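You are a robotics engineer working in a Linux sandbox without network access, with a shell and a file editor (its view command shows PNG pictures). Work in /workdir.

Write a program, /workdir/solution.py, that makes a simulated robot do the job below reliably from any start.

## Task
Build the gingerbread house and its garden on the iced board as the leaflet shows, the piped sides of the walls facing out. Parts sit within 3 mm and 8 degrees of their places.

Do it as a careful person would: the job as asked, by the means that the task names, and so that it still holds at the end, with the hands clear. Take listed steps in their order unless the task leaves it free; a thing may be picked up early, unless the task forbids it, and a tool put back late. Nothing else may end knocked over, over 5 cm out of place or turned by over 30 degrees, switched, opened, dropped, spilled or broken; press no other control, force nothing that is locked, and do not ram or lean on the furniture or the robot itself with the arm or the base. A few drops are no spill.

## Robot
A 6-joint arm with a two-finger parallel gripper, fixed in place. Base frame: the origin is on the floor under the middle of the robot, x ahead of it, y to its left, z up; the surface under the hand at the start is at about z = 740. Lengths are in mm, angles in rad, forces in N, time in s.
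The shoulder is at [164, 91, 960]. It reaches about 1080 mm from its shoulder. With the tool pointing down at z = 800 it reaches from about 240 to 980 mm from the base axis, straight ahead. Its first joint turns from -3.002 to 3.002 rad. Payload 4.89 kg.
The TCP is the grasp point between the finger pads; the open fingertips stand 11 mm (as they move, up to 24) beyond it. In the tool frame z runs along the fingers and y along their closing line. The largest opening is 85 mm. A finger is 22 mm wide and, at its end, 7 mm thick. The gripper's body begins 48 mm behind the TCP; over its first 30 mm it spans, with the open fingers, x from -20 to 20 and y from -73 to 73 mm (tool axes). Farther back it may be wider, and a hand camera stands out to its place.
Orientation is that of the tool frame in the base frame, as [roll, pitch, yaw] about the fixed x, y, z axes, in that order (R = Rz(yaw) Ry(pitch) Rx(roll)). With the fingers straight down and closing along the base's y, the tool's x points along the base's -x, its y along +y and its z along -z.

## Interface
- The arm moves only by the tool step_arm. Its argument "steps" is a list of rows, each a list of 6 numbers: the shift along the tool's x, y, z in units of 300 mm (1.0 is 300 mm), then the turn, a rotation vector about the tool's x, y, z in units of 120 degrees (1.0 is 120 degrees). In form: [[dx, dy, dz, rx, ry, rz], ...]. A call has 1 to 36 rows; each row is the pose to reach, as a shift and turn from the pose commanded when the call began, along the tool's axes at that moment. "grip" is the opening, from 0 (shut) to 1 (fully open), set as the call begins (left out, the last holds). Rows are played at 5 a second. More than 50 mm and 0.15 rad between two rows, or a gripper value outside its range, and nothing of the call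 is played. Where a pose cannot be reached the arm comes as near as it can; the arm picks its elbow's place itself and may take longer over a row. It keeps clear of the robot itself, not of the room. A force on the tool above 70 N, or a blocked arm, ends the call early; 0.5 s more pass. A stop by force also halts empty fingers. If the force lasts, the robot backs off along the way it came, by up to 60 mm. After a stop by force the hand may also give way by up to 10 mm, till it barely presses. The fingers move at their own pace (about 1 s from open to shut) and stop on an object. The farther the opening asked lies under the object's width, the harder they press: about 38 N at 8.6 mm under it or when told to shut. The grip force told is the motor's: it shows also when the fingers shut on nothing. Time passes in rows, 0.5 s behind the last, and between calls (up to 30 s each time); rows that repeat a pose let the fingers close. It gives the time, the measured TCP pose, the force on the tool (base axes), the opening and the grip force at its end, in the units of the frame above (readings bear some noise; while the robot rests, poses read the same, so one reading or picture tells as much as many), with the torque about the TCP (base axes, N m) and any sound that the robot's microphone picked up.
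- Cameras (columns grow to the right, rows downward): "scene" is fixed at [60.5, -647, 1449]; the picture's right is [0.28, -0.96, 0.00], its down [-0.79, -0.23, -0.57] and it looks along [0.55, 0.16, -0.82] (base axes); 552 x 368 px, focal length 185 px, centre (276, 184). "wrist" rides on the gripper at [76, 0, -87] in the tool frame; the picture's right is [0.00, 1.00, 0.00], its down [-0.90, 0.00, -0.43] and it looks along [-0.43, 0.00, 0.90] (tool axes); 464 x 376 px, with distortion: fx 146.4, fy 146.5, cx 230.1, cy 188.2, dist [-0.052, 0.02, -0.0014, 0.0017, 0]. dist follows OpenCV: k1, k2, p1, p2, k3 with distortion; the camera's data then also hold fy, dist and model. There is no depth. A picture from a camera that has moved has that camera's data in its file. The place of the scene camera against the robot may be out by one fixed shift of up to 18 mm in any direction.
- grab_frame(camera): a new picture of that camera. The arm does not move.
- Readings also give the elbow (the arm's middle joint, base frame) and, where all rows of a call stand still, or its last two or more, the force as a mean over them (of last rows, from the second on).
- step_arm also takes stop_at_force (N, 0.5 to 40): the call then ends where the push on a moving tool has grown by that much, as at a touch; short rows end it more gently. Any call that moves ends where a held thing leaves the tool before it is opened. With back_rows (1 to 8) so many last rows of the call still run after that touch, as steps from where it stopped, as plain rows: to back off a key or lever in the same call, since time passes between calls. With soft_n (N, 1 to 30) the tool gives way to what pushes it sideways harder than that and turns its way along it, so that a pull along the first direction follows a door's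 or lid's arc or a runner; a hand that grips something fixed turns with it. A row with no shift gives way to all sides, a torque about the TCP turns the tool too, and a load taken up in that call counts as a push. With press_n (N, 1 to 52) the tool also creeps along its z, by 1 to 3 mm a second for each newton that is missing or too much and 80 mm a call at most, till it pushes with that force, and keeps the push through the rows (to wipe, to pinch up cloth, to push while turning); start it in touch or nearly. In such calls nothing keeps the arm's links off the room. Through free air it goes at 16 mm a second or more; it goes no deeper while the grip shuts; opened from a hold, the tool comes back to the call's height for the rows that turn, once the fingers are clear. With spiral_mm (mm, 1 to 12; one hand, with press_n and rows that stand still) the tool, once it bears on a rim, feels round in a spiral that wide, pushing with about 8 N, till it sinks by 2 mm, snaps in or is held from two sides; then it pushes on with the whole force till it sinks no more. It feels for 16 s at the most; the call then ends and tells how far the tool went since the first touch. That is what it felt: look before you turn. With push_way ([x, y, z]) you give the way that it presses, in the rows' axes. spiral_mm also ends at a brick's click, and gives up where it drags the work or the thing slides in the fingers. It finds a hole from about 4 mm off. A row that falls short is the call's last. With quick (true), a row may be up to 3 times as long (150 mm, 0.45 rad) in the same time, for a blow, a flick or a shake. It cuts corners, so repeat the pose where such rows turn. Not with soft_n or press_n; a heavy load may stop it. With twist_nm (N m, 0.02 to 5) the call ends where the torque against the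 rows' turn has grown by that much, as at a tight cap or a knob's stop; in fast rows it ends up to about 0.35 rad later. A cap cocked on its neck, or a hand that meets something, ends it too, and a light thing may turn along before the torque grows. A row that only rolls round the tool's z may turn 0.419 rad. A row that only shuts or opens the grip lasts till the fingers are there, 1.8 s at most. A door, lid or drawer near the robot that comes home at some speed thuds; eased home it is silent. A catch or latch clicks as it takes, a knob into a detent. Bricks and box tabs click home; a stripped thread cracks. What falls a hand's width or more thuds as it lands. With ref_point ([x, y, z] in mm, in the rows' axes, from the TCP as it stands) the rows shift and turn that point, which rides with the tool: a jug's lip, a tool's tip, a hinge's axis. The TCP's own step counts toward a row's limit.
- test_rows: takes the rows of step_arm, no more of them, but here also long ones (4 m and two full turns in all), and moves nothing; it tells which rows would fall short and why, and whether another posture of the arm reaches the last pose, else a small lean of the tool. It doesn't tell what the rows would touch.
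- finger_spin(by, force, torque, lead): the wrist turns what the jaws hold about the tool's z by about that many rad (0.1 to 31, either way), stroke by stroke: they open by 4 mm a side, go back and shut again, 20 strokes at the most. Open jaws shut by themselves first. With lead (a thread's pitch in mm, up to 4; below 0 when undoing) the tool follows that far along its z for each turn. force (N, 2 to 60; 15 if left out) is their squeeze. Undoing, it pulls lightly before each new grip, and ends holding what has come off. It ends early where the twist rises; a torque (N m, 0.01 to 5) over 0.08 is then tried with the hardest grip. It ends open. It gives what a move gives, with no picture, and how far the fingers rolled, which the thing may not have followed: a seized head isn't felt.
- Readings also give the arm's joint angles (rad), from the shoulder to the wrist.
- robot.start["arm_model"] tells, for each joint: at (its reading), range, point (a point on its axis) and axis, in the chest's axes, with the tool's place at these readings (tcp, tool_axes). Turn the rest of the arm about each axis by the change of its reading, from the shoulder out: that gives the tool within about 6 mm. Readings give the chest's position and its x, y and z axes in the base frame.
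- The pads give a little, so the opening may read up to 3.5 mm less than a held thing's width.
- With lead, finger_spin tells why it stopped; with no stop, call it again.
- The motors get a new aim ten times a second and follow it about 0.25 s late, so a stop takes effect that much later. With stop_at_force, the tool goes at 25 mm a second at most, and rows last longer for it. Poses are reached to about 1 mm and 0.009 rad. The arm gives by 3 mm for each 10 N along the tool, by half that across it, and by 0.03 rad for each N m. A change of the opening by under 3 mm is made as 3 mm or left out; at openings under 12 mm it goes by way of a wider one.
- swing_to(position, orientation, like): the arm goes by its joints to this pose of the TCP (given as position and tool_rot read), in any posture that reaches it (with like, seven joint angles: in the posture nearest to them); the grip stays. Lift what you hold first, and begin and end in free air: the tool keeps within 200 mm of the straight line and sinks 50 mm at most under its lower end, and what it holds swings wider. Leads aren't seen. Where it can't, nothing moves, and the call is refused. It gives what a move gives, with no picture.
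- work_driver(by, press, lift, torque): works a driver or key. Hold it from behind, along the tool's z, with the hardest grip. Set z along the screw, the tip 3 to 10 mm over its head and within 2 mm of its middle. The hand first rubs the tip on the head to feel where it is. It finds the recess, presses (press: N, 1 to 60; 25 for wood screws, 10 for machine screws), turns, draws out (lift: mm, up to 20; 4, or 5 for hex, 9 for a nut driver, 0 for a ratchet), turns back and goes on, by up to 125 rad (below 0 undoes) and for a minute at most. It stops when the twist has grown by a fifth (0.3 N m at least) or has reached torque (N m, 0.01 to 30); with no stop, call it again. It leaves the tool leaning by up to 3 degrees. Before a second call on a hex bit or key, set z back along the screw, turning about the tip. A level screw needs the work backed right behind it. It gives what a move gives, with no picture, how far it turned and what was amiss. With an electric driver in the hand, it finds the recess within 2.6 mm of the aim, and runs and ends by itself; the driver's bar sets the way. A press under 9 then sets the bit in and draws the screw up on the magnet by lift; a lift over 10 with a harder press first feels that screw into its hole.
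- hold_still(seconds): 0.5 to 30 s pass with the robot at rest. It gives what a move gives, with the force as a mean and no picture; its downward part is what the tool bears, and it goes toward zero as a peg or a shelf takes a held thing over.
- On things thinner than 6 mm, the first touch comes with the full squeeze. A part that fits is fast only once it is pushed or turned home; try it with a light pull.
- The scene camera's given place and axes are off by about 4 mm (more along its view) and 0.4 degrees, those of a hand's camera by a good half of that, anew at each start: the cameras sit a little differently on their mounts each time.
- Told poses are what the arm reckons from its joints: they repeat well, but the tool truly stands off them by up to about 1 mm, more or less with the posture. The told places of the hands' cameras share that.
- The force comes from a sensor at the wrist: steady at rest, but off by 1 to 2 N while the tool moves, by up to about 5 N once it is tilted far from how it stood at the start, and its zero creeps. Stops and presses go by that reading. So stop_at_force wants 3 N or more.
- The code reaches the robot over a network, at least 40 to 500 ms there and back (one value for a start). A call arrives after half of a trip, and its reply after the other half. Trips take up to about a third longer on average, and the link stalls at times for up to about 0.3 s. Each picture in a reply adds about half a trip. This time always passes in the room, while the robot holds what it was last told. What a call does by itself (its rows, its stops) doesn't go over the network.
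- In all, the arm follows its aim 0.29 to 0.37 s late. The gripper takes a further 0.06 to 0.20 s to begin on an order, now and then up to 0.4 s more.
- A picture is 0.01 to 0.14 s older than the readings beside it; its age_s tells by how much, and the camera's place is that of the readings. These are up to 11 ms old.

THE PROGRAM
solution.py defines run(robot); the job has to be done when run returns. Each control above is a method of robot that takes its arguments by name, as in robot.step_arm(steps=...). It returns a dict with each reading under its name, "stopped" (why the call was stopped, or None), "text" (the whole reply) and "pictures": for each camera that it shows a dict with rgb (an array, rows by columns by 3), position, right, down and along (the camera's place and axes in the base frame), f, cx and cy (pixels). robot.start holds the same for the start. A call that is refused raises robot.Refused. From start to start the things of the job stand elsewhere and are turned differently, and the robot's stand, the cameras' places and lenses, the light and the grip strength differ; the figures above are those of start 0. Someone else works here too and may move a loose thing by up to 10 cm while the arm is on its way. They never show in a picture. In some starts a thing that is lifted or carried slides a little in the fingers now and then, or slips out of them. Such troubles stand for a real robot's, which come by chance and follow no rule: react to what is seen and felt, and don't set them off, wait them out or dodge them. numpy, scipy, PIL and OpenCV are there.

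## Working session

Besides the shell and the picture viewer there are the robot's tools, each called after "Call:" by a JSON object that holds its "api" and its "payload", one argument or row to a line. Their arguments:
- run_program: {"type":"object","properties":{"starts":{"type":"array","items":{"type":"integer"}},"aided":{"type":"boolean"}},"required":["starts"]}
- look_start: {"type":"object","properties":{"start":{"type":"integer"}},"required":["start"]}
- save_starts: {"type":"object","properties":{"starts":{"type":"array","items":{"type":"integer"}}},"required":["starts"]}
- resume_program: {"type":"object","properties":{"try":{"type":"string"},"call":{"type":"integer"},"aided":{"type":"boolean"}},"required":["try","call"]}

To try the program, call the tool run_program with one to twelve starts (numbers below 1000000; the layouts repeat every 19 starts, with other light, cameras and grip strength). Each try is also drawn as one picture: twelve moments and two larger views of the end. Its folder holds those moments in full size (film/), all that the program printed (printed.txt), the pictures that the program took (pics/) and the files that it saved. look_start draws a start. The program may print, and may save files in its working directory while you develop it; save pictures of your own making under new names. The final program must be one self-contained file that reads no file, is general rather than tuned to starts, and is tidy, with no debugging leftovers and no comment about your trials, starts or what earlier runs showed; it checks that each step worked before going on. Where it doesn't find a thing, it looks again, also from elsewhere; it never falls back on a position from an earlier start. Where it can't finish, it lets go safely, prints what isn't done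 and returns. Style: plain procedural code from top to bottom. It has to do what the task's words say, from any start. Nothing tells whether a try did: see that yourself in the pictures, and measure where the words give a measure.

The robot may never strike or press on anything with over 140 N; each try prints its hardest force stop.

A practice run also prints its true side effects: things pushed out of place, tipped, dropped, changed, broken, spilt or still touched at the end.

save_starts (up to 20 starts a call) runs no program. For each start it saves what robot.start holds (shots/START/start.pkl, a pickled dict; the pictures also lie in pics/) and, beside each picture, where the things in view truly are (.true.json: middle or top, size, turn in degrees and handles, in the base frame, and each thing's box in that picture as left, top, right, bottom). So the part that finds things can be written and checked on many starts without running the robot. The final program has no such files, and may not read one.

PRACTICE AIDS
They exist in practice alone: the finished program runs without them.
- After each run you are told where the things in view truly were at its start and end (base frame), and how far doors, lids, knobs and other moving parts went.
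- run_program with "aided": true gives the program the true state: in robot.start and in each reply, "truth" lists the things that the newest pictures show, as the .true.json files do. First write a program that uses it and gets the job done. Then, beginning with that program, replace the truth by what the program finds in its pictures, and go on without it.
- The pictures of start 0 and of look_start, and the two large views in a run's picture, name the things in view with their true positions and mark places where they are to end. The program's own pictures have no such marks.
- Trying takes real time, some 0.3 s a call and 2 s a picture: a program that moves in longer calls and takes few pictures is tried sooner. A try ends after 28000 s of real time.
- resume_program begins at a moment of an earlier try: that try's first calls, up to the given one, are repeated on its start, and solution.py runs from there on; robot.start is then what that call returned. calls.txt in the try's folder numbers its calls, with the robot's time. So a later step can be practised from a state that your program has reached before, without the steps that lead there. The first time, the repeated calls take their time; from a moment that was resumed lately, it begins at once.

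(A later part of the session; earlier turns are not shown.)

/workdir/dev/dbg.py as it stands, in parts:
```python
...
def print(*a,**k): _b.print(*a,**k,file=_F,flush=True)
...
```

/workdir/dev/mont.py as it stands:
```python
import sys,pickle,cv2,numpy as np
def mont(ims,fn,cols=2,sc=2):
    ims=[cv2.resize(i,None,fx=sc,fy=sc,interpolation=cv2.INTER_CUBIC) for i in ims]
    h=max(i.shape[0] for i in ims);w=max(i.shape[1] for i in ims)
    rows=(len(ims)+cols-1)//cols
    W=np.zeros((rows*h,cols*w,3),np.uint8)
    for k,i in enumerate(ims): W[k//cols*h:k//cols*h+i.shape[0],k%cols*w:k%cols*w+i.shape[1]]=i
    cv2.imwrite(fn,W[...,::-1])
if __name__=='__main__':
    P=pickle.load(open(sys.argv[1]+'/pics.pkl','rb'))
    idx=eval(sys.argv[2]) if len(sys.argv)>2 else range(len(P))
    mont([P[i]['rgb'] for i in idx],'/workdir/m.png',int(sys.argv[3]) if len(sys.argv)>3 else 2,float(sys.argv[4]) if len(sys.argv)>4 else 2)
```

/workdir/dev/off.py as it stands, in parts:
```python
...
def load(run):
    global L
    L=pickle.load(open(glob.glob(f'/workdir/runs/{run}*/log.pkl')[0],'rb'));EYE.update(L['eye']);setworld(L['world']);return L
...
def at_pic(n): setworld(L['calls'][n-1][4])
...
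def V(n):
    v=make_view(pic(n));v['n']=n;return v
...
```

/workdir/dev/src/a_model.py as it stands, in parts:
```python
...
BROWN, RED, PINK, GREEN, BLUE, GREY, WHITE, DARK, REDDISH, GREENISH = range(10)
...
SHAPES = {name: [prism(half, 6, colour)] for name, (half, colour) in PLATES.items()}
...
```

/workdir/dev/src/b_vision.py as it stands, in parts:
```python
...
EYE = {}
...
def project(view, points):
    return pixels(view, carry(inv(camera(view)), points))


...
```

```bash
cd /workdir && cat dev/src/d_find.py
```

```text
# ---------------------------------------------------------------- finding the board and the racks

# How far a pose may be off: on the table, anywhere, and standing in a slot.
FLAT = np.array([1, 1, 1e-4, 1e-6, 1e-6, 0.01])
FREE = np.array([1, 1, 1, 0.05, 0.05, 0.05])
IN_SLOT = np.array([1.5, 0.6, 0.1, 0.04, 0.002, 0.01])


def flat_poses(centre, radius, step, yaws):
    span = np.arange(-radius, radius + 1, step)
    x, y, yaw = (a.ravel() for a in np.meshgrid(span, span, yaws))
    return nudges(np.c_[centre[0] + x, centre[1] + y, TABLE + 0 * x, 0 * x, 0 * x, yaw][np.hypot(x, y) <= radius])


def fit_base(base, views, doubt):
    """Fits the board by its slots, a rack also by its outline and what stands in it. Tells whether it is there."""
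    edges, before = SLOT_EDGES[base['name']], base['pose']
    if base['name'] != 'board':
        edges = np.vstack([edges, edges_with_riders(base)])
    if refine(base, views, FLAT * doubt, edges) > 0.25:
        return True
    put(base, before)
    return False


def search_base(base, views, centre, radius):
    """Looks for the board or a rack around a point. Tells whether it is there."""
    poses, before = flat_poses(centre, radius, 14, np.arange(45) * 8 * DEG), base['pose']
    for other in bases():
        if other is not base:
            poses = poses[np.linalg.norm(poses[:, :2, 3] - other['pose'][:2, 3], axis=1) > 230]
    edges = edges_with_riders(base)
    if base['name'] == 'board':
        edges = np.vstack([edges, SLOT_EDGES['board']])
    pose = search(edges, views, poses, FLAT * 7, 14)[0]
    turns = np.array([pose @ at(yaw=k * np.pi / 2) for k in range(4)])
    pose, score = max((search(edges, views, turn @ nudges(RANDOM.normal(size=(300, 6)) * FLAT * 4), FLAT * 3, 4, 8)
                       for turn in turns), key=lambda result: result[1])
    put(base, pose)
    if score > 0.12 and fit_base(base, views, 5):
        return True
    put(base, before)
    return False


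def look_over(robot, spot):
    """A wide view of the table around a spot, from high up on the robot's side."""
    return look(robot, np.r_[spot[:2], TABLE + 400] - 90 * heading(bearing(spot)), bearing(spot) + np.pi)


def find_again(robot, base):
    """Looks from high up for a rack or the board that is not where it was. Tells whether it was found."""
    return search_base(base, [look_over(robot, base['pose'][:3, 3])], base['pose'][:3, 3], 140)


def find_board(robot):
    """Finds the board, and learns from it the camera's true mount and the colour of white."""
    board = new_thing('board', at())
    scene = make_view(robot.start['pictures']['scene'])
    guess = search(SHAPES['board'][0]['edges'], [scene], flat_poses(SHOULDER, 900, 30, np.arange(12) * 15 * DEG),
                   FLAT * 14, 25, 60)[0]
    ahead = bearing(ARM['pose'][:3, 3])
    for spot in [guess[:3, 3]] + [SHOULDER + 620 * heading(ahead + turn * DEG) for turn in (0, -35, 35, -70, 70)]:
        overview = look_over(robot, spot)
        if not search_base(board, [overview], spot, 260):
            continue
        icing = carry(board['pose'], RANDOM.uniform((-130, -100, BOARD_TOP), (130, 100, BOARD_TOP), (500, 3)))
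        white = np.median(overview['rgb'][index(overview, project(overview, icing))], 0)
        EYE['white'], EYE['mount'] = white / white[0], np.eye(4)
        overview['maps'] = colour_maps(overview['rgb'])
        centre, views = board['pose'][:3, 3], []
        for turn, height in ((140, 190), (80, 260), (20, 190), (290, 190), (230, 260), (185, 190)):
            azimuth = bearing(centre) + turn * DEG
            views.append(look(robot, centre + Z * height + 20 * heading(azimuth), azimuth))
        if refine(board, views, FLAT * 10, SLOT_EDGES['board'], (5, 4, 3, 2, 1.5, 1.5), calibrate=True) > 0.6:
            return board, [overview] + views
    raise Failed('the board was not found')


def find_rack(robot, name, board, views):
    """Finds a rack with the plates in it, and adds the pictures taken of it to the views."""
    rack = new_thing(name, at(z=TABLE))
    for part, (x, y) in RACK_SLOTS[name].items():
        new_thing(part, at(x, y, TABLE + RACK_TOP - SLOT_DEPTH), rack)
    centre = board['pose'][:3, 3]
    for turn in (None, -30, 30, 0):
        wide = views[0] if turn is None else look_over(robot, SHOULDER + 640 * heading(bearing(centre) + turn * DEG))
        if search_base(rack, [wide], centre, 520):
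            near = [look(robot, carry(rack['pose'], (x, y, 260)), yaw_of(rack['pose'])) for x, y in ((110, -70), (-30, -20))]
            if fit_base(rack, near, 5):
                views += near
                return
    raise Failed(f'the {name} was not found')


def fence_off_wall():
    """Marks off the end of the table beyond the first rack, where a wall may stand."""
    first, second = (rack['pose'][:3, 3] for rack in racks())
    ROOM['along'] = unit(first - second)
    ROOM['wall'] = (first + second) / 2 @ ROOM['along'] + 615


def fence_off_leaflet():
    """Marks off the table: the leaflet may begin right behind the farthest thing, the edge is a little before the racks."""
    first, second = (rack['pose'][:3, 3] for rack in racks())
    away = unit(np.cross(Z, second - first))
    ROOM['away'] = away * np.sign(away @ (first - SHOULDER))
    ROOM['front'] = min((corners_of(base) @ ROOM['away']).min() for base in bases()) - 80
    ROOM['leaflet'] = max((corners_of(thing) @ ROOM['away']).max() for thing in WORLD) + 35


# ---------------------------------------------------------------- finding the parts

def colour_mask(view, name):
    """Where a view has a part's colour. The snowman shows as a pale spot, on the icing by its red marks."""
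    maps = view['maps']
    if name != 'snowman':
        return maps[SHAPES[name][0]['colour']] > 0.5
    pale, red = (cv2.morphologyEx(maps[colour], cv2.MORPH_TOPHAT, np.ones((size, size), np.uint8))
                 for colour, size in ((WHITE, 31), (REDDISH, 7)))
    icing = cv2.blur(np.float32(render(view, bases())[1] == WHITE), (5, 5))
    return (red > 0.5) & (icing > 0.99) | (pale > 0.7) & (maps[GREY] > 0.5) & (icing < 0.01)


def resting_attitudes(name):
    """The ways a part lies on a level top, apart from turns about the vertical."""
    if name in PLATES:
        return [turned(X, np.pi / 2), turned(X, -np.pi / 2)]
    if name == 'chimney':
        return [at()] + [turned(axis, np.pi / 2) for axis in (X, -X, Y, -Y)]
    return [at()] if name == 'roof' else [turned(X, 80.2 * DEG)]


def unexplained(view, thing):
    """The view with all known parts but this one masked out."""
    known = render(view, [other for other in WORLD if other is not thing and other['name'] not in SLOTS])[1] >= 0
    return {**view, 'open': view['open'] & (cv2.dilate(known.astype(np.uint8), np.ones((5, 5), np.uint8)) == 0)}


def patches(view, name):
    """Patches that a part could account for, by colour and size: the middle's pixel and place of each.

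    A patch with paper all round it, where the leaflet may be, is one of the leaflet's drawings.
    """
    sizes = np.sort(np.ptp(CORNERS[name], axis=0))
    least = 4 if name == 'snowman' else 0.04 * sizes[1] * sizes[2]
    mask = (colour_mask(view, name) & view['open']).astype(np.uint8)
    _, _, stats, middles = cv2.connectedComponentsWithStats(cv2.morphologyEx(mask, cv2.MORPH_CLOSE, np.ones((5, 5), np.uint8)))
    paper, found = cv2.blur(view['maps'][GREY] * view['open'], (41, 41)) / cv2.blur(view['open'] + 1e-3, (41, 41)), []
    for stat, middle in zip(stats[1:], middles[1:]):
        point = at_height(view, middle, TABLE + 22)
        area = stat[4] * (carry(inv(camera(view)), point)[2] / view['lens'][0, 0]) ** 2
        in_range = point @ ROOM['away'] > ROOM['front'] and np.linalg.norm(point - nearest_base(point)['pose'][:3, 3]) < 400
        drawn = name in PLATES and ground(point) > TABLE and (paper[index(view, middle)] > 0.25 or ground(point) > TABLE + 260)
        if least < area < 3 * sizes[1] * sizes[2] and in_range and not drawn:
            found.append((middle, point))
    return found


def likely_poses(name, view, pixel, count=16000):
    """Random poses that put a part at a pixel, most of them resting on what is under it."""
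    resting = np.array(resting_attitudes(name))
    poses = nudges(np.c_[np.zeros((count, 5)), RANDOM.uniform(-np.pi, np.pi, count)]) @ resting[RANDOM.integers(len(resting), size=count)]
    tumbled = RANDOM.random(count) < 0.65
    poses[tumbled, :3, :3] = Rotation.from_quat(RANDOM.normal(size=(tumbled.sum(), 4))).as_matrix()
    lift = -(poses[:, 2, :3] @ (CORNERS[name] - centroid(name)).T).min(1)
    lift += tumbled * (RANDOM.random(count) < 0.3) * RANDOM.uniform(-10, 120, count)
    eye, point = camera(view)[:3, 3], at_height(view, pixel, TABLE + 22)
    scatter = RANDOM.normal(size=(count, 3)) * (1, 1, 0) * RANDOM.uniform(2, 11, (count, 1))
    heights = support_heights(point + scatter) + lift
    middles = eye + (point - eye) * ((heights - eye[2]) / (point[2] - eye[2]))[:, None] + scatter
    poses[:, :3, 3] = middles - poses[:, :3, :3] @ centroid(name)
    return poses


def sightings(name, views, thing=None):
    """Poses at which a part of this kind seems to lie, the likeliest first; near the thing, if one is given."""
    views = [unexplained(view, thing) for view in views]
    edges = SHAPES[name][0]['edges'] if name == 'lollipop' else EDGES[name]
    seeds = sorted(((np.linalg.norm(point - camera(view)[:3, 3]), pixel, point, view)
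                    for view in views for pixel, point in patches(view, name)), key=lambda seed: seed[0])
    tried, found = [], []
    for _, pixel, point, view in seeds:
        far_off = thing and np.linalg.norm((point - middle_of(thing))[:2]) > 80
        if far_off or len(tried) > 11 or any(np.linalg.norm(point - other) < 12 for other in tried):
            continue
        tried.append(point)
        witnesses = [other for other in views if other is view or other['open'][index(other, project(other, point))]]
        witnesses = views if thing else sorted(witnesses, key=lambda other: np.linalg.norm(camera(other)[:3, 3] - point))[:4]
        pose, score = search(edges, witnesses, likely_poses(name, view, pixel), FREE * (2.5, 2.5, 2.5, 1.6, 1.6, 1.6), 5, 40,
                             at(*centroid(name)))
        if name == 'snowman':
            score = min(score + 0.1, 2 * marks_shown(pose, witnesses))
        found.append((pose, score * len(witnesses) / (len(witnesses) + 0.3)))
    poses = [pose for pose, score in sorted(found, key=lambda result: -result[1]) if score > 0.12]
    return [pose for k, pose in enumerate(poses) if all(np.linalg.norm(pose[:3, 3] - other[:3, 3]) > 12 for other in poses[:k])]


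def levelled(thing):
    """The pose of a part that lies nearly flat on the table, a rack or the board, squared up; else None."""
    name, pose = thing['name'], thing['pose'].copy()
    up = max((attitude[2, :3] for attitude in resting_attitudes(name)), key=lambda up: up @ pose[2, :3])
    if up @ pose[2, :3] < np.cos((4 if name in PLATES or name == 'roof' else 8) * DEG):
        return None
    middle = middle_of(thing)
    pose[:3, :3] = turned(np.cross(pose[:3, :3] @ up, Z), 1)[:3, :3] @ pose[:3, :3]
    pose[:3, 3] = middle - pose[:3, :3] @ centroid(name)
    gap = carry(pose, CORNERS[name])[:, 2].min() - support_heights([middle])[0]
    return raised(pose, -gap) if -3 < gap < (4 if name == 'lollipop' else 3) else None


def fit_lollipop(lollipop, views):
    """Fits the ball, then the stick: in a hole if there is one under it, else wherever it shows."""
    ball, stick = (body['edges'] for body in SHAPES['lollipop'])
    share = refine(lollipop, views, FREE * (4, 4, 4, 1e-4, 1e-4, 1e-4), ball)
    centre = lollipop['pose'][:3, 3]
    for foot in holes():
        if np.linalg.norm(centre - foot - 41 * Z) < 7:
            seated = np.linalg.norm(centre - foot) < 43
            lollipop['pose'] = pointing(foot + 41 * unit(centre - foot) if seated else centre, centre - foot, X)
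            return share
    poses = np.array([at(*centre, yaw * DEG) @ turned(X, tilt * DEG) for yaw in range(0, 360, 5) for tilt in range(35, 175, 4)])
    tips = centre - 41 * poses[:, :3, 2]
    lollipop['pose'] = search(stick, views, poses[tips[:, 2] > support_heights(tips) - 1.5], FREE * (0.1, 0.1, 0.1, 1, 1, 0), 2, 12)[0]
    share = min(share, refine(lollipop, views, FREE * (1, 1, 1, 1, 1, 1e-4)))
    centre, axis = lollipop['pose'][:3, 3], lollipop['pose'][:3, 2]
    lollipop['pose'] = pointing(centre, axis, np.cross(Z, axis))
    return share


def holes():
    """The floors of the holes for lollipops."""
    return [carry(base['pose'], (x, y, TOPS[base['name']] - SLOT_DEPTH))
            for base in bases() for x, y, width, depth in SLOTS[base['name']] if width == depth]


def face_by_gumdrop(roof, views):
    """Turns the pose of a roof over, if the gumdrop shows on its other face."""
    poses = np.array([roof['pose'], roof['pose'] @ at(z=6) @ turned(X, np.pi)])
    roof['pose'] = poses[(likeness(SHAPES['roof'][1]['edges'], views, poses, 3) + (0.1, 0)).argmax()]


def fit_loose(thing, views):
    """Fits a part whose pose is roughly known. Gives how well it fits, from 0 to 1."""
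    if thing['name'] == 'lollipop':
        share = fit_lollipop(thing, views)
    else:
        share = refine(thing, views, FREE * 4, reaches=(4, 3, 2, 1.5, 1.5))
    if thing['name'] == 'roof':
        face_by_gumdrop(thing, views)
    free, level = thing['pose'], levelled(thing)
    if level is not None:
        thing['pose'] = level
        level_share = refine(thing, views, FLAT * (2, 2, 1, 1, 1, 5), pivot=inv(level) @ at(*middle_of(thing)), reaches=(2, 1.5, 1.5))
        if level_share < (0.6 if thing['name'] in ('lollipop', 'roof') else 0.88) * share:
            thing['pose'] = free
        share = max(share, level_share)
    share *= 0.6 if gap_to_parts(skin_of(thing), thing) < -2.5 else 1
    return share * (ramp(marks_shown(thing['pose'], views), 0.1, 0.3) if thing['name'] == 'snowman' else coverage(thing, views))


def look_alikes(name, pose):
    """A pose and the other one in which the part looks much the same."""
    if name in PLATES:
        return [pose, pose @ at(z=CORNERS[name][:, 2].max()) @ turned(Y, np.pi)]
    return [pose, pose @ at(yaw=np.pi / 2)] if name == 'chimney' else [pose]


def close_views(robot, thing, azimuth):
    """Two pictures of a thing; at a slant for the snowman's marks, and for what would else have the roofs behind it."""
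    top = corners_of(thing)[:, 2].max()
    if thing['name'] == 'snowman' and not in_rack(thing) or thing['name'] in ('ridge', 'chimney') and top > TABLE + 115:
        return look_twice(robot, middle_of(thing), max(top + 85, TABLE + 150), azimuth, 90)
    return look_twice(robot, middle_of(thing), max(top + 130, TABLE + 175), azimuth)


def stand_in_slot(plate, views):
    """If a plate stands upright in a slot of a rack, it becomes one of that rack's plates."""
    rack = nearest_base(plate['pose'][:3, 3])
    pose = inv(rack['pose']) @ plate['pose']
    x, y, z = pose[:3, 3]
    for slot_x, slot_y, length, _ in SLOTS[rack['name']] if rack['name'] in RACK_SLOTS else []:
        if pose[2, 2] > 0.98 and abs(pose[0, 0]) > 0.997 and abs(x - slot_x) < length / 2 and np.hypot(y - slot_y, z - RACK_TOP + SLOT_DEPTH) < 3:
            plate['base'] = rack
            plate['pose'] = rack['pose'] @ at(x, slot_y, RACK_TOP - SLOT_DEPTH, np.pi * (pose[0, 0] < 0))
            refine(plate, views, IN_SLOT, pivot=at())


def piping(plate, views, side):
    """The share of a standing plate's face, on that side along its y, that is not bare biscuit."""
    body = SHAPES[plate['name']][0]
    points = RANDOM.uniform((-60, 0, 14), (60, 0, 90), (3000, 3))
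    points = carry(plate['pose'], points[body['distance'](points) < -2.9] + 3 * side * Y)
    bare = [1.0]
    for view in views:
        if carry(inv(plate['pose']), camera(view)[:3, 3])[1] * side > 25:
            seen = carry(inv(camera(view)), points)
            places = index(view, pixels(view, seen))
            bare += list(view['maps'][BROWN][places][view['open'][places] & (render(view, WORLD)[0][places] > seen[:, 2] - 8)])
    return 1 - np.mean(bare)


def face_by_piping(plate, views):
    """Turns the pose of a standing plate that is piped on one side only, if that side shows at its back."""
    if plate['name'] in PIPED and plate['pose'][2, 2] > 0.95 and piping(plate, views, 1) > piping(plate, views, -1) + 0.1:
        plate['pose'] = plate['pose'] @ at(yaw=np.pi)


def examine(robot, name, guess):
    """Takes a close look for a part near a guessed pose. Enters it into the world and gives it, if it is there."""
    thing, views = new_thing(name, guess), []
    for turn in (90, 0):
        views += close_views(robot, thing, yaw_of(nearest_base(guess[:3, 3])['pose']) + turn * DEG)
        results = []
        for start in [guess] + [thing['pose']] * (turn == 0) + sightings(name, views, thing)[:2]:
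            for thing['pose'] in look_alikes(name, start):
                results.append((fit_loose(thing, views), thing['pose']))
        score, thing['pose'] = max(results, key=lambda result: result[0])
        if name not in PLATES and score > 0.45 and (name == 'lollipop' or levelled(thing) is not None):
            return thing
    if score < 0.25:
        forget(thing)
        return None
    if name in PLATES:
        stand_in_slot(thing, views)
        face_by_piping(thing, views)
    return thing


def seek(robot, name, spot):
    """Looks for a part around a spot, then over each rack and the board. Gives it, or None."""
    yaw = yaw_of(nearest_base(spot)['pose'])
    ROOM['missing'].add(name)
    elsewhere = sorted((carry(base['pose'], (0, y, 0)) for base in bases() for y in (-150, 50)),
                       key=lambda place: np.linalg.norm(place - spot))
    for place, turn in [(spot, 90), (spot, 0)] + [(place, 90) for place in elsewhere]:
        views = look_twice(robot, place, TABLE + 290, yaw + turn * DEG)
        for guess in sightings(name, views)[:2]:
            thing = examine(robot, name, guess)
            if thing:
                ROOM['missing'].discard(name)
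                return thing
    return None


def find_loose(robot, name, count, views):
    """Enters up to count loose parts of a kind into the world: sighted in the views and confirmed from close by."""
    found = []
    for guess in sightings(name, views)[:count + 2]:
        if len(found) < count and all(np.linalg.norm(guess[:3, 3] - other['pose'][:3, 3]) > 18 for other in found):
            found += filter(None, [examine(robot, name, guess)])
    for _ in range(count - len(found)):
        seek(robot, name, carry(racks()[0]['pose'], (0, -150, 0)))


def confirm(robot, thing):
    """Looks whether a part stands in its rack or on the board as believed, and corrects its pose."""
    name, base = thing['name'], thing['base']
    azimuth = yaw_of(thing['pose'] if name in PLATES else base['pose'] @ at(yaw=np.pi / 2))
    views = close_views(robot, thing, azimuth)
    if not fit_base(base, views, 2):
        find_again(robot, base)
        views = close_views(robot, thing, azimuth)
        fit_base(base, views, 4)
    if name == 'lollipop':
        share = fit_lollipop(thing, views)
    elif base['name'] == 'board':
        share = refine(thing, views, FREE * (1.5, 1.5, 1.5, 0.6, 0.3, 0.4))
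    else:
        share = refine(thing, views, IN_SLOT, pivot=at())
    if in_rack(thing):
        face_by_piping(thing, views)
    return share > 0.2 and coverage(thing, views) > 0.4


def still_there(thing, view):
    """Tells whether a view shows a part at its believed pose, by its colour or by its outline."""
    return coverage(thing, [view]) > 0.25 or refine(thing, [view], FREE * 0.01, reaches=(1.5,)) > 0.35


def locate(robot, thing):
    """Finds a part anew: where it is believed to be, or else wherever it is. Gives it, or None."""
    name, believed = thing['name'], thing['pose']
    if thing['base'] and confirm(robot, thing):
        return thing
    forget(thing)
    return examine(robot, name, believed) or seek(robot, name, believed[:3, 3])
```

```bash
cd /workdir && grep -n "chim" runs/047_start340/log.txt | cut -c1-220 | head -60; echo; grep -n "chim" runs/047_start339/log.txt | cut -c1-220 | head -70
```

```text
43:  sightings@40: chimney ['(588.5,-326.3,767.7 yaw 11.2 tilt 6.3)'] 
44:  sightings@44: chimney [] 
45:     fit chimney [42, 44] share 0.64 d [ 1.7 -0.1  4.  -3.4 -5.5 -0.7] (590.6,-326.2,771.6 yaw 10.4 tilt 0.7)
46:     fit chimney [42, 44] share 0.65 d [ 0.   0.1  0.   0.   0.  -0.1] (590.6,-326.0,771.5 yaw 10.3 tilt 0.0)
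47:  coverage@44: chimney 0.27 
48:     fit chimney [42, 44] share 0.46 d [-0.1 -1.7  4.1 -5.6 -2.3 -0.8] (590.7,-326.2,771.7 yaw 100.0 tilt 5.1)
49:     fit chimney [42, 44] share 0.43 d [-1.3 -0.   0.   0.   0.   0.1] (590.9,-327.5,771.5 yaw 100.1 tilt 0.0)
50:  coverage@44: chimney 0.24 
51:  sightings@48: chimney ['(590.2,-325.8,773.7 yaw -169.9 tilt 1.0)'] 
52:     fit chimney [42, 44, 46, 48] share 0.68 d [ 1.6  0.2  4.5 -3.4 -5.7 -0.5] (590.5,-326.0,772.0 yaw 10.6 tilt 0.6)
53:     fit chimney [42, 44, 46, 48] share 0.67 d [-0.   0.   0.  -0.   0.  -0.3] (590.5,-326.0,771.5 yaw 10.3 tilt 0.0)
54:  coverage@48: chimney 0.29 
55:     fit chimney [42, 44, 46, 48] share 0.50 d [ 0.  -1.6  4.6 -5.7 -2.6 -0.6] (590.5,-326.1,772.2 yaw 100.2 tilt 5.4)
56:     fit chimney [42, 44, 46, 48] share 0.46 d [-1.5 -0.1  0.   0.  -0.   0.1] (590.9,-327.6,771.5 yaw 100.3 tilt 0.0)
57:  coverage@48: chimney 0.24 
58:     fit chimney [42, 44, 46, 48] share 0.68 d [-0.1  0.1  0.5 -0.6  0.2  0.3] (590.5,-326.0,772.0 yaw 10.6 tilt 0.7)
59:     fit chimney [42, 44, 46, 48] share 0.67 d [ 0.   0.   0.   0.   0.  -0.3] (590.5,-326.0,771.5 yaw 10.3 tilt 0.0)
60:  coverage@48: chimney 0.29 
61:     fit chimney [42, 44, 46, 48] share 0.49 d [-0.1  0.1  0.7 -0.1 -5.4 -0.1] (590.6,-326.1,772.2 yaw 100.2 tilt 5.4)
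62:     fit chimney [42, 44, 46, 48] share 0.46 d [-1.5 -0.   0.   0.  -0.   0.1] (590.8,-327.6,771.5 yaw 100.3 tilt 0.0)
63:  coverage@48: chimney 0.24 
64:     fit chimney [42, 44, 46, 48] share 0.69 d [-0.3  0.2 -1.6  1.3  0.6  0.4] (590.5,-326.0,772.0 yaw -169.5 tilt 0.7)
65:     fit chimney [42, 44, 46, 48] share 0.67 d [-0.  -0.   0.  -0.  -0.  -0.2] (590.5,-326.0,771.5 yaw -169.7 tilt 0.0)
66:  coverage@48: chimney 0.29 
67:     fit chimney [42, 44, 46, 48] share 0.50 d [ 0.5  0.2 -1.4  0.6  4.4  0.1] (590.5,-326.2,772.2 yaw -79.8 tilt 5.1)
68:     fit chimney [42, 44, 46, 48] share 0.46 d [ 1.4  0.1  0.  -0.  -0.   0.1] (590.9,-327.6,771.5 yaw -79.7 tilt 0.0)
69:  coverage@48: chimney 0.24 
70:  examine@48: chimney None None cpu 6
71:  sightings@53: chimney [] 
72:  sightings@57: chimney [] 
73:  sightings@62: chimney [] 
74:  sightings@66: chimney ['(737.9,-678.1,794.7 yaw -172.6 tilt 145.8)'] 
75:  sightings@70: chimney ['(748.8,-676.6,793.6 yaw -23.1 tilt 85.5)'] 
76:     fit chimney [68, 70] share 0.19 d [-1.9  2.5  0.2 -7.2  2.9  4. ] (739.6,-675.5,794.7 yaw -175.1 tilt 138.8)
77:  coverage@70: chimney 0.46 
78:     fit chimney [68, 70] share 0.18 d [ 2.   2.2 -0.8  2.1  7.   4.6] (740.3,-676.2,795.3 yaw 78.4 tilt 139.5)
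79:  coverage@70: chimney 0.48 
80:     fit chimney [68, 70] share 0.39 d [ -6.5   1.1   1.2  -2.1 -12.1   6.7] (747.8,-674.5,799.8 yaw 32.3 tilt 73.8)
81:  coverage@70: chimney 0.64 
82:     fit chimney [68, 70] share 0.32 d [ 0.7  3.1  0.1 -7.6  3.3  3.9] (747.8,-675.8,796.5 yaw 136.9 tilt 78.5)
83:  coverage@70: chimney 0.61 
84:  sightings@74: chimney ['(748.4,-675.6,796.5 yaw -38.9 tilt 88.9)'] 
85:     fit chimney [68, 70, 72, 74] share 0.19 d [-2.9  1.1  2.1 -9.5  6.4  1. ] (739.7,-675.9,792.2 yaw -169.9 tilt 134.6)
86:  coverage@74: chimney 0.43 
87:     fit chimney [68, 70, 72, 74] share 0.19 d [0.8 3.6 1.6 1.7 7.1 4.5] (740.5,-676.3,792.2 yaw 78.4 tilt 139.7)
88:  coverage@74: chimney 0.44 
89:     fit chimney [68, 70, 72, 74] share 0.36 d [-0.7  0.2  0.1 -0.1  0.   0.4] (747.5,-674.4,800.5 yaw 33.6 tilt 73.8)
90:  coverage@74: chimney 0.59 
91:     fit chimney [68, 70, 72, 74] share 0.27 d [ 0.1  1.1 -1.4  5.7  0.5 -4.3] (746.5,-675.5,800.5 yaw 135.8 tilt 79.5)
92:  coverage@74: chimney 0.54 
93:     fit chimney [68, 70, 72, 74] share 0.31 d [ 0.5  0.3 -2.   0.4  1.5  4.6] (746.8,-676.8,795.9 yaw -50.2 tilt 90.3)
94:  coverage@74: chimney 0.58 
95:     fit chimney [68, 70, 72, 74] share 0.26 d [ 0.4  0.2 -2.3  2.9 -1.1  1.1] (746.4,-676.8,796.6 yaw 133.2 tilt 91.6)
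96:  coverage@74: chimney 0.55 
97:  examine@74: chimney None None cpu 7
98:  sightings@78: chimney ['(596.6,-322.1,766.7 yaw -149.7 tilt 2.7)'] 
99:  sightings@82: chimney [] 
100:     fit chimney [80, 82] share 0.25 d [ -0.    0.9   4.   -6.8  -0.3 -19.2] (597.3,-322.8,770.7 yaw -168.9 tilt 7.9)
101:     fit chimney [80, 82] share 0.23 d [ 0.8  1.7  0.   0.  -0.   0.2] (596.8,-324.7,771.5 yaw -169.0 tilt 0.0)
102:  coverage@82: chimney 0.05 

44:  sightings@39: chimney ['(750.9,18.7,757.1 yaw 58.0 tilt 58.6)'] 
45:  sightings@43: chimney ['(751.2,20.2,750.3 yaw 132.4 tilt 87.2)'] 
46:     fit chimney [41, 43] share 0.46 d [-7.1  2.5  4.1 -2.4  0.2 -4.9] (749.9,19.3,765.5 yaw 49.1 tilt 58.5)
47:  coverage@43: chimney 0.32 
48:     fit chimney [41, 43] share 0.46 d [ 1.3  2.1  0.5 -0.3  3.4 -5.6] (749.8,18.9,759.3 yaw 133.0 tilt 57.9)
49:  coverage@43: chimney 0.34 
50:     fit chimney [41, 43] share 0.80 d [-0.2  0.4  0.5  1.5  0.7 -3.3] (751.7,20.4,750.7 yaw 133.0 tilt 88.8)
51:     fit chimney [41, 43] share 0.79 d [ 0.1  0.  -0.  -0.   0.1  0. ] (751.6,20.5,750.0 yaw 133.1 tilt 90.0)
52:  coverage@43: chimney 0.90 
53:     fit chimney [41, 43] share 0.54 d [-0.5 -0.7  0.   0.1 -5.   0.1] (750.8,20.7,749.9 yaw -7.1 tilt 92.2)
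54:     fit chimney [41, 43] share 0.50 d [ 0.  -0.   0.4 -0.5  0.   0. ] (751.0,21.0,751.0 yaw -7.5 tilt 90.0)
55:  coverage@43: chimney 0.83 
56:  examine@43: chimney (751.6,20.5,750.0 yaw 133.1 tilt 90.0) None 
179:===== chimney 196
180:  sightings@200: chimney ['(751.8,19.8,750.3 yaw -46.8 tilt 86.2)'] 
181:     fit chimney [198, 200] share 0.81 d [-0.1  0.7  0.  -1.2  0.2 -1. ] (751.7,20.4,750.7 yaw 133.2 tilt 88.8)
182:     fit chimney [198, 200] share 0.82 d [ 0.1  0.  -0.1 -0.   0.1  0. ] (751.6,20.5,750.0 yaw 133.4 tilt 90.0)
183:  coverage@200: chimney 0.91 
184:     fit chimney [198, 200] share 0.55 d [-0.2 -0.6 -0.5 -0.  -2.3  4.1] (750.9,20.6,749.8 yaw -17.6 tilt 92.3)
185:     fit chimney [198, 200] share 0.47 d [ 0.  -0.   0.4 -1.6  0.   0. ] (751.1,20.9,751.0 yaw -19.2 tilt 90.0)
186:  coverage@200: chimney 0.84 
187:     fit chimney [198, 200] share 0.81 d [-0.5 -0.4  0.4 -2.6 -0.1 -2.1] (751.7,20.5,750.7 yaw -46.8 tilt 88.8)
188:     fit chimney [198, 200] share 0.81 d [-0.1 -0.  -0.1  0.  -0.1  0. ] (751.6,20.5,750.0 yaw -46.6 tilt 90.0)
189:  coverage@200: chimney 0.91 
190:     fit chimney [198, 200] share 0.55 d [ 0.5  1.2 -0.2  0.3  6.   2.8] (750.9,20.6,749.8 yaw 161.3 tilt 92.2)
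191:     fit chimney [198, 200] share 0.46 d [-0.   0.   0.4  1.6 -0.   0. ] (751.1,20.9,751.0 yaw 159.8 tilt 90.0)
192:  coverage@200: chimney 0.84 
193:  examine@200: chimney (751.6,20.5,750.0 yaw 133.4 tilt 90.0) None 
195:  coverage@202: chimney 0.80 
198:   DROP-chim (581.8,-221.8,875.5 yaw 53.4 tilt 161.3)
199:  sightings@211: chimney ['(618.0,-68.7,769.6 yaw -90.8 tilt 60.3)'] 
200:  sightings@215: chimney ['(626.5,-71.9,774.9 yaw 57.4 tilt 98.7)', '(615.3,-78.0,775.4 yaw 62.6 tilt 85.7)'] 
201:     fit chimney [213, 215] share 0.23 d [ 2.9 -0.5  0.2  1.9  4.3 16.9] (617.5,-70.2,772.1 yaw -58.7 tilt 56.1)
202:  coverage@215: chimney 0.11 
203:     fit chimney [213, 215] share 0.22 d [-1.5 -1.6 -1.7  1.1 -2.4 22.1] (617.1,-71.3,769.9 yaw 28.3 tilt 59.2)
204:  coverage@215: chimney 0.12 
205:     fit chimney [213, 215] share 0.28 d [  4.6   0.4  -1.6   1.5 -13.7   2.3] (625.7,-72.2,779.7 yaw 34.1 tilt 112.5)
206:  coverage@215: chimney 0.06 
207:     fit chimney [213, 215] share 0.36 d [-0.2 -3.3 -1.1 -1.5 -1.9  5.6] (625.8,-71.7,778.3 yaw -62.0 tilt 100.3)
208:  coverage@215: chimney 0.03 
209:     fit chimney [213, 215] share 0.25 d [-2.3  1.5 -0.1 -2.7  8.9 -2.4] (614.5,-76.9,773.1 yaw 31.1 tilt 76.9)
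210:  coverage@215: chimney 0.13 
211:     fit chimney [213, 215] share 0.22 d [ 1.1 -0.5  0.3  8.   4.1 -1.7] (614.5,-77.2,775.9 yaw 117.0 tilt 77.9)
212:  coverage@215: chimney 0.12 
213:  sightings@219: chimney ['(624.0,-81.2,776.6 yaw 125.8 tilt 96.6)', '(616.8,-67.9,775.6 yaw 6.2 tilt 89.4)'] 
214:     fit chimney [213, 215, 217, 219] share 0.24 d [ 2.6 -0.8 -0.1  6.9  4.5 14. ] (617.3,-70.3,771.7 yaw -63.5 tilt 56.6)
215:  coverage@219: chimney 0.14 
216:     fit chimney [213, 215, 217, 219] share 0.15 d [ 0.1 -3.5 -2.3 -6.7 -5.6 11.7] (618.8,-72.3,771.5 yaw 25.3 tilt 67.6)
217:  coverage@219: chimney 0.15 
218:     fit chimney [213, 215, 217, 219] share 0.19 d [-0.3  0.5  0.2 -1.7  0.5  4.2] (614.0,-76.6,772.9 yaw 47.9 tilt 76.6)
219:  coverage@219: chimney 0.07 
220:     fit chimney [213, 215, 217, 219] share 0.24 d [-0.7 -7.6  4.7  3.2  0.4 -1. ] (612.3,-78.8,781.6 yaw 117.6 tilt 73.7)
221:  coverage@219: chimney 0.07 
222:     fit chimney [213, 215, 217, 219] share 0.28 d [-2.5 -0.7 -0.5  4.4 -6.4  0. ] (623.2,-81.4,779.1 yaw -170.3 tilt 90.2)
223:  coverage@219: chimney 0.02 
224:     fit chimney [213, 215, 217, 219] share 0.16 d [-0.3 -3.2 -0.1 -8.4 -0.5  0.9] (623.5,-81.1,773.4 yaw 31.6 tilt 88.2)
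225:  coverage@219: chimney 0.01 
226:     fit chimney [213, 215, 217, 219] share 0.30 d [ 2.4 -0.6 -1.3  2.4 -6.7 -1.3] (616.9,-69.3,778.0 yaw 111.1 tilt 96.0)
227:  coverage@219: chimney 0.06 
228:     fit chimney [213, 215, 217, 219] share 0.15 d [-0.   0.1 -0.2 -0.5 -2.8 -1.7] (616.8,-68.1,775.5 yaw 27.9 tilt 89.8)
229:  coverage@219: chimney 0.04 
230:  examine@219: chimney None None cpu 8
231:  sightings@223: chimney ['(625.4,-70.3,768.5 yaw 63.1 tilt 69.1)', '(421.3,-135.8,758.2 yaw -129.4 tilt 22.8)'] 
232:  sightings@227: chimney ['(621.7,-78.7,774.9 yaw -150.3 tilt 91.7)'] 
233:     fit chimney [225, 227] share 0.25 d [-2.  -1.7  0.8  4.9  2.1 -8.8] (626.6,-72.0,770.2 yaw 43.3 tilt 71.9)
234:  coverage@227: chimney 0.12 
235:     fit chimney [225, 227] share 0.32 d [ -0.2   8.3   1.7  12.1  -5.5 -11.6] (625.3,-72.7,776.6 yaw 117.2 tilt 81.8)
236:  coverage@227: chimney 0.14 
237:     fit chimney [225, 227] share 0.27 d [ 0.4  0.8  0.6  2.2  0.8 -8.2] (620.9,-78.4,775.5 yaw -149.0 tilt 94.1)
238:  coverage@227: chimney 0.34 
```

```bash
cd /workdir && sed -n 1,246p dev/src/b_vision.py; sed -n 30,60p dev/off.py
```

```text
# ---------------------------------------------------------------- pictures

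# The correction of the hand camera's place, and the colour in which it shows white.
EYE = {}


def ramp(value, zero, one):
    return np.clip((value - zero) / (one - zero), 0, 1)


def colour_maps(rgb):
    """How much each pixel looks like each of the colours."""
    r, g, b = np.log(np.maximum(cv2.GaussianBlur(rgb, (0, 0), 0.6), 0) / EYE['white'] + 4).transpose(2, 0, 1)
    warm, yellow, light = r - g, g - b, np.minimum(np.minimum(r, g), b) / 0.4
    return np.array([
        ramp(warm, 0.28, 0.38) * ramp(warm, 1.2, 0.9) * ramp(yellow, 0.1, 0.3),
        ramp(warm, 0.8, 1.2) * ramp(yellow, -0.3, -0.1),
        ramp(warm, 0.5, 1.0) * ramp(yellow, 0.0, -0.25),
        ramp(warm, -0.1, -0.3) * ramp(yellow, 0.12, 0.3),
        ramp(warm, -0.05, -0.17) * ramp(yellow, 0.0, -0.1),
        ramp(abs(warm), 0.2, 0.08) * ramp(abs(yellow), 0.3, 0.14),
        light, -light, warm / 0.15, -warm / 0.1], np.float32)


def make_view(picture):
    """A picture freed of distortion, with its camera and a mask of what the fingers leave open."""
    rgb = picture['rgb'].astype(np.float32)
    lens = np.array([[picture['f'], 0, picture['cx']], [0, picture.get('fy', picture['f']), picture['cy']], [0, 0, 1]])
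    hidden = np.ones(rgb.shape[:2], np.uint8)
    hidden[3:-3, 3:-3] = 0
    on_hand = 'dist' in picture
    if on_hand:
        grid = cv2.initUndistortRectifyMap(lens, np.array(picture['dist'], float), None, lens, rgb.shape[1::-1], cv2.CV_32FC1)
        rgb = cv2.remap(rgb, *grid, cv2.INTER_CUBIC, borderMode=cv2.BORDER_REPLICATE)
        hidden = cv2.remap(hidden, *grid, cv2.INTER_NEAREST, borderValue=1) | hidden
        black = (cv2.blur(rgb, (3, 3)).max(2) < 50).astype(np.uint8)
        black[:int(picture['cy']) + 8] = 0
        hidden |= cv2.dilate(black, np.ones((7, 7), np.uint8))
        hidden[int(picture['cy']) + 90:] = 1
    axes = np.column_stack([picture['right'], picture['down'], picture['along']])
    return {'rgb': rgb, 'maps': colour_maps(rgb), 'open': hidden == 0, 'lens': lens, 'on_hand': on_hand,
            'told': frame(picture['position'], Rotation.from_matrix(axes).as_matrix())}


def camera(view):
    return view['told'] @ EYE['mount'] if view['on_hand'] else view['told']


def pixels(view, points):
    """Pixel places of points that are given in the camera's frame."""
    lens = view['lens']
    return points[..., :2] / np.maximum(points[..., 2:], 1.0) * lens.diagonal()[:2] + lens[:2, 2]


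def project(view, points):
    return pixels(view, carry(inv(camera(view)), points))


def at_height(view, pixel, z):
    """The point at height z that a pixel shows."""
    eye = camera(view)
    ray = eye[:3, :3] @ inv(view['lens']) @ np.r_[pixel, 1]
    return eye[:3, 3] + ray * (z - eye[2, 3]) / min(ray[2], -1e-3)


def index(view, places):
    height, width = view['open'].shape
    return (np.clip(places[..., 1] + 0.5, 0, height - 1).astype(int), np.clip(places[..., 0] + 0.5, 0, width - 1).astype(int))


def in_front(corners):
    """The part of a polygon that lies in front of the camera."""
    if corners[:, 2].min() > 10:
        return corners
    kept = []
    for a, b in zip(corners, np.roll(corners, -1, 0)):
        if a[2] > 10:
            kept.append(a)
        if (a[2] > 10) != (b[2] > 10):
            kept.append(a + (b - a) * (10 - a[2]) / (b[2] - a[2]))
    return np.array(kept).reshape(-1, 3)


def render(view, things):
    """The depth and the colour (-1 for none) that these things give each pixel."""
    height, width = view['open'].shape
    nearness, colour = np.full((height, width), 1e-4), np.full((height, width), -1)
    for thing in things:
        pose = inv(camera(view)) @ thing['pose']
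        for body in SHAPES[thing['name']]:
            vertices, normals = carry(pose, body['vertices']), body['normals'] @ pose[:3, :3].T
            for face, normal in zip(body['faces'], normals):
                offset = normal @ vertices[face[0]]
                corners = in_front(vertices[face]) if offset < -1e-3 else []
                if len(corners) < 3:
                    continue
                places = pixels(view, corners)
                u0, v0 = np.maximum(places.min(0), 0).astype(int)
                u1, v1 = np.minimum(places.max(0) + 2, (width, height)).astype(int)
                if u1 <= u0 or v1 <= v0:
                    continue
                mask = np.zeros((v1 - v0, u1 - u0), np.uint8)
                cv2.fillPoly(mask, [np.round((places - (u0, v0)) * 16).astype(np.int32)], 1, shift=4)
                a, b, c = normal @ inv(view['lens']) / offset
                near = np.clip(a * np.arange(u0, u1) + b * np.arange(v0, v1)[:, None] + c,
                               1 / corners[:, 2].max(), 1 / corners[:, 2].min())
                wins = (mask > 0) & (near > nearness[v0:v1, u0:u1])
                nearness[v0:v1, u0:u1][wins] = near[wins]
                colour[v0:v1, u0:u1][wins] = body['colour']
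    return 1 / nearness, colour


def outline(edges, view, poses):
    """For each pose: the edge samples' pixels, outward normals, lengths (0 off the silhouette) and depths."""
    poses = (inv(camera(view)) @ poses).astype(np.float32)
    edges = edges.astype(np.float32)
    axes, origin = poses[:, :3, :3].transpose(0, 2, 1), poses[:, None, :3, 3]
    points = edges[:, :3] @ axes + origin
    eye = -(axes @ origin.transpose(0, 2, 1))[..., 0]
    facing = [eye @ n.T > (n * edges[:, :3]).sum(1) for n in (edges[:, 6:9], edges[:, 9:12])]
    sign = (facing[0].astype(np.float32) - facing[1]) * (points[..., 2] > 15)
    places = pixels(view, points)
    along = pixels(view, points + edges[:, 3:6] @ axes) - places
    length = np.hypot(along[..., 0], along[..., 1]) + 1e-6
    normals = along[..., ::-1] * (-1, 1) * (sign / length)[..., None]
    return places, normals, length * abs(sign), np.maximum(points[..., 2], 15)


def likeness(edges, views, poses, probe):
    """For each pose, how well the silhouette parts the thing's colour from other colours (-1 to 1)."""
    colours, scores = edges[:, 12].astype(int), []
    for batch in np.array_split(poses, len(poses) * len(edges) // 200000 + 1):
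        gain, total = 0.0, 15.0
        for view in views:
            places, normals, length, depth = outline(edges, view, batch)
            scale = view['lens'][0, 0] / depth
            inner = index(view, places - normals * np.maximum(scale * np.minimum(probe, edges[:, 13]), 1.0)[..., None])
            outer = index(view, places + normals * np.maximum(scale * probe, 2.0)[..., None])
            step = np.clip(view['maps'][(colours, *inner)] - view['maps'][(colours, *outer)], -1, 1)
            seen = view['open'][inner] & view['open'][outer]
            gain = gain + (step * length * seen).sum(1)
            total = total + (length * np.where(seen, 1, 0.3)).sum(1)
        scores.append(gain / total)
    return np.concatenate(scores)


def search(edges, views, poses, spread, probe, keep=30, pivot=np.eye(4)):
    """Climbs from the best of many poses to the one that fits the views best. Gives it and its likeness."""
    few = edges[RANDOM.permutation(len(edges))[:150]]
    poses = poses[np.argsort(-likeness(few, views, poses, probe))[:keep]]
    for shrink in 0.7 ** np.arange(8):
        steps = RANDOM.normal(size=(len(poses), 30, 6)) * spread * shrink
        steps[:, 0] = 0
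        tried = poses[:, None] @ (pivot @ nudges(steps.reshape(-1, 6)) @ inv(pivot)).reshape(len(poses), -1, 4, 4)
        scores = likeness(edges, views, tried.reshape(-1, 4, 4), max(probe * shrink, 2.0)).reshape(len(poses), -1)
        order = np.argsort(-scores.max(1))[:max(4, int(len(poses) * 0.7))]
        poses = tried[order, scores.argmax(1)[order]]
    return poses[0], scores.max()


def match_edges(thing, edges, view, reach):
    """Finds, across each visible piece of the silhouette, the edge in the picture."""
    places, normals, length, depth = (a[0] for a in outline(edges, view, thing['pose'][None]))
    distance, behind = render(view, WORLD)
    colours = edges[:, 12].astype(int)
    inner, outer = index(view, places - normals), index(view, places + 2 * normals)
    slack = np.where(colours >= DARK, 6, 4)
    seen = ((length > 0.7) & view['open'][inner] & view['open'][outer] & (behind[outer] != colours)
            & (distance[outer] > depth - slack) & (distance[inner] > depth - 12)
            & ((behind[inner] == colours) | (colours >= DARK)))
    if not seen.any():
        return np.zeros((0, 3)), np.zeros((0, 2)), np.zeros((0, 2)), np.zeros(0), 0.0
    places, normals, length, colours = places[seen], normals[seen], length[seen], colours[seen]
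    offsets = np.arange(-reach - 2, reach + 2.1, 0.25)
    sideways = normals[:, ::-1] * (1, -1) * np.minimum(length, 8)[:, None]
    grid = places[:, None] + normals[:, None] * offsets[:, None]
    profile = np.mean([cv2.remap(view['rgb'], (grid + sideways[:, None] * k).astype(np.float32), None, cv2.INTER_LINEAR)
                       for k in (-0.3, -0.1, 0.1, 0.3)], 0)
    slope = 4 * np.linalg.norm(gaussian_filter1d(profile, 2.5, axis=1, order=1), axis=2)
    kind = view['maps'][(colours[:, None], *index(view, grid))]
    contrast = np.clip(kind[:, 1:-15] - kind[:, 15:-1], 0, 1)
    before, middle, after = slope[:, 7:-9], slope[:, 8:-8], slope[:, 9:-7]
    merit = (middle > before) * (middle >= after) * contrast * np.sqrt(middle) / (1 + (offsets[8:-8] / reach) ** 2)
    best = np.arange(len(places)), merit.argmax(1)
    found = (merit[best] > 0) & (contrast[best] > 0.3) & (middle[best] > 4)
    bend = np.minimum(before[best] - 2 * middle[best] + after[best], -1e-6)
    offset = offsets[8:-8][best[1]] + 0.125 * (before[best] - after[best]) / bend
    weight = np.minimum(length, 8) * ramp(contrast[best], 0, 0.7) * ramp(middle[best], 0, 10)
    return (edges[seen, :3][found], (places + normals * offset[:, None])[found], normals[found], weight[found],
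            np.minimum(length, 8).sum())


def refine(thing, views, sigma, edges=None, reaches=(3, 2, 1.5), pivot=None, calibrate=False, blur=0.15):
    """Fits a thing's pose to the edges in the views. Gives the share of the outline that was found.

    sigma says how far the pose may be off, at a pivot given in the thing's frame or else at its middle.
    With calibrate, the hand camera's mount is fitted along. blur says by how many pixels the whole outline may seem swollen.
    """
    edges = EDGES[thing['name']] if edges is None else edges
    pivot = at(*centroid(thing['name'])) if pivot is None else pivot
    first, share = thing['pose'] @ pivot, 0.0
    stiffness = 1 / np.r_[sigma, np.array([4, 4, 4, 0.01, 0.01, 0.01]) * (1 if calibrate else 1e-4), blur] ** 2
    mount, swell = EYE['mount'], 0.0
    for reach in reaches:
        matches = [match_edges(thing, edges, view, reach) for view in views]
        for _ in range(4):
            system = np.diag(stiffness)
            pull = -stiffness * np.r_[difference(first, thing['pose'] @ pivot), difference(mount, EYE['mount']), swell]
            found = 0.0
            for view, (points, targets, normals, weight, _) in zip(views, matches):
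                pose, points = inv(camera(view)) @ thing['pose'] @ pivot, carry(inv(pivot), points)
                seen = carry(pose, points)
                miss = ((pixels(view, seen) - targets) * normals).sum(1) + swell
                way = normals * view['lens'].diagonal()[:2] / seen[:, 2:]
                way = np.c_[way, -(way * seen[:, :2]).sum(1) / seen[:, 2]]
                own = way @ pose[:3, :3]
                slopes = np.c_[own, np.cross(points, own), -way, -np.cross(seen, way), np.ones(len(miss))]
                trust = weight / (1 + (miss / (0.25 * reach)) ** 2)
                system += slopes.T @ (slopes * trust[:, None])
                pull -= slopes.T @ (trust * miss)
                found += (weight * (abs(miss) < 0.8)).sum()
            step = np.linalg.solve(system, pull)
            put(thing, thing['pose'] @ pivot @ nudges(step[:6])[0] @ inv(pivot))
            swell += step[12]
            if calibrate:
                EYE['mount'] = EYE['mount'] @ nudges(step[6:12])[0]
        share = found / (sum(match[4] for match in matches) + 20)
    return share


def marks_shown(pose, views):
    """How clearly both the red and the green marks of the snowman show at a pose (0 to 1)."""
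    edges = EDGES['snowman']
    return max(0, min(likeness(edges[edges[:, 12] == colour], views, pose[None], 2.5)[0] for colour in (REDDISH, GREENISH)))


def coverage(thing, views):
    """The share of the pixels at which a colour of a thing should show that do have it, for the worst colour; 1 if hidden."""
    hits, total = np.full((2, WHITE + 1), 10.0)
    for view in views:
        depth, colour = render(view, [thing])
        shown = (colour >= 0) & view['open'] & (depth < render(view, WORLD)[0] + 0.1)
        np.add.at(hits, colour[shown], view['maps'][:, shown][np.minimum(colour[shown], GREY), np.arange(shown.sum())] > 0.3)
        np.add.at(total, colour[shown], 1)
    return (hits / total).min()

    D=render(v,WORLD)[0]
    for t in (WORLD if things is None else things):
        e=np.vstack([EDGES[t['name']],SLOT_EDGES[t['name']]]) if t['name'] in SLOTS else EDGES[t['name']]
        u,n,l,d=(a[0] for a in outline(e,v,t['pose'][None]))
        k=(l>0)&(D[index(v,u+2*n)]>d-6)
        for q in (u[k]+.5)*sc-.5:
            if abs(q).max()<1e4: cv2.circle(im,tuple(np.round(q*16).astype(int)),8 if sc<4 else 14,(0,255,255),-1,cv2.LINE_AA,4)
    if around is not None:
        c=(project(v,np.array(around,float))+.5)*sc;im=cv2.getRectSubPix(im,(int(size*sc),int(size*sc)),tuple(map(float,np.round(c)+.5)))
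    cv2.putText(im,str(v.get('n','')),(3,14),0,.5,(255,255,0),1)
    return im
def show(ims,cols=2,fn='m.png'): mont(ims,'/workdir/'+fn,cols,1)
def classes(v):
    col=np.array([[140,70,20],[255,0,0],[255,100,200],[0,200,0],[0,100,255],[150,150,150]])
    return np.clip(np.einsum('khw,kc->hwc',v['maps'][:6],col),0,255).astype(np.uint8)
def orth(v,T,z,w,h,res=.5,grid=10):
    x,y=np.meshgrid(np.arange(-w/2,w/2,res)+res/2,np.arange(h/2,-h/2,-res)-res/2)
    m=project(v,carry(T,np.stack([x,y,x*0+z],-1))).astype(np.float32)
    im=np.clip(cv2.remap(v['rgb'],m,None,cv2.INTER_CUBIC),0,255).astype(np.uint8)
    if grid:
        for gx in np.arange(-w/2,w/2,grid):
            for gy in np.arange(-h/2,h/2,grid):
                i,j=int(round((h/2-gy)/res)),int(round((gx+w/2)/res));im[i-1:i+1,j-1:j+1]=(255,255,0) if gx%50==0 or gy%50==0 else (0,255,255)
    return im
def why(tool,width,thing):
    h=skyline(thing); pts=carry(tool,np.vstack([swept_hand(width),hand_points(width)]))
    near=sorted((round(distance_from(SHAPES[o['name']],carry(inv(o['pose']),pts)),1),o['name']) for o in WORLD if o is not thing)[:2]
    return dict(reach=[reachable(p) for p in (tool,raised(tool,25),tool@at(z=-40))],stretch=np.round(wrist(tool[:3,3],tool[:3,2])[2:]),roll=round(roll_of(tool)/DEG),wrist=round(height_over(h,wrist_points(tool))),ground=round((pts[:,2]-ground(pts)).min(),1),near=near)
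def start_world(r):
    load(r); f=[f for f in L['fits'] if f['name']=='wall'][0]; setworld(f['world'])
    for t in named('lollipop'):
```

```bash
cd /workdir && cat > /tmp/v1.py <<'EOF'
exec(open('dev/off.py').read())
rows=[]
for run,ns,pt in (('047_start340',(42,44,46,48),(590.5,-326,771.5)),('047_start339',(213,215,217,219),(620,-75,771))):
    load(run); print(run,EYE['white'])
    ims=[];ms=[]
    for n in ns:
        at_pic(n);v=V(n);p=project(v,np.array(pt,float)).astype(int).ravel()
        x,y=p;x=np.clip(x,35,428);y=np.clip(y,35,340)
        c=np.clip(v['rgb'][y-35:y+35,x-35:x+35],0,255).astype(np.uint8)
        ims.append(cv2.resize(c,None,fx=4,fy=4,interpolation=cv2.INTER_NEAREST))
        col=SHAPES['chimney'][0]['colour']
        m=np.dstack([v['maps'][col],v['maps'][WHITE],v['maps'][BROWN]])[y-35:y+35,x-35:x+35]
        ms.append(cv2.resize((m*255).astype(np.uint8),None,fx=4,fy=4,interpolation=cv2.INTER_NEAREST))
    rows+= [np.hstack(ims),np.hstack(ms)]
cv2.imwrite('/tmp/a.png',np.vstack(rows)[...,::-1])
print([b['colour'] for b in SHAPES['chimney']])
EOF
python /tmp/v1.py
```

```text
047_start340 [1.   0.92 0.83]
047_start339 [1.   0.92 0.82]
[0, 6]
```

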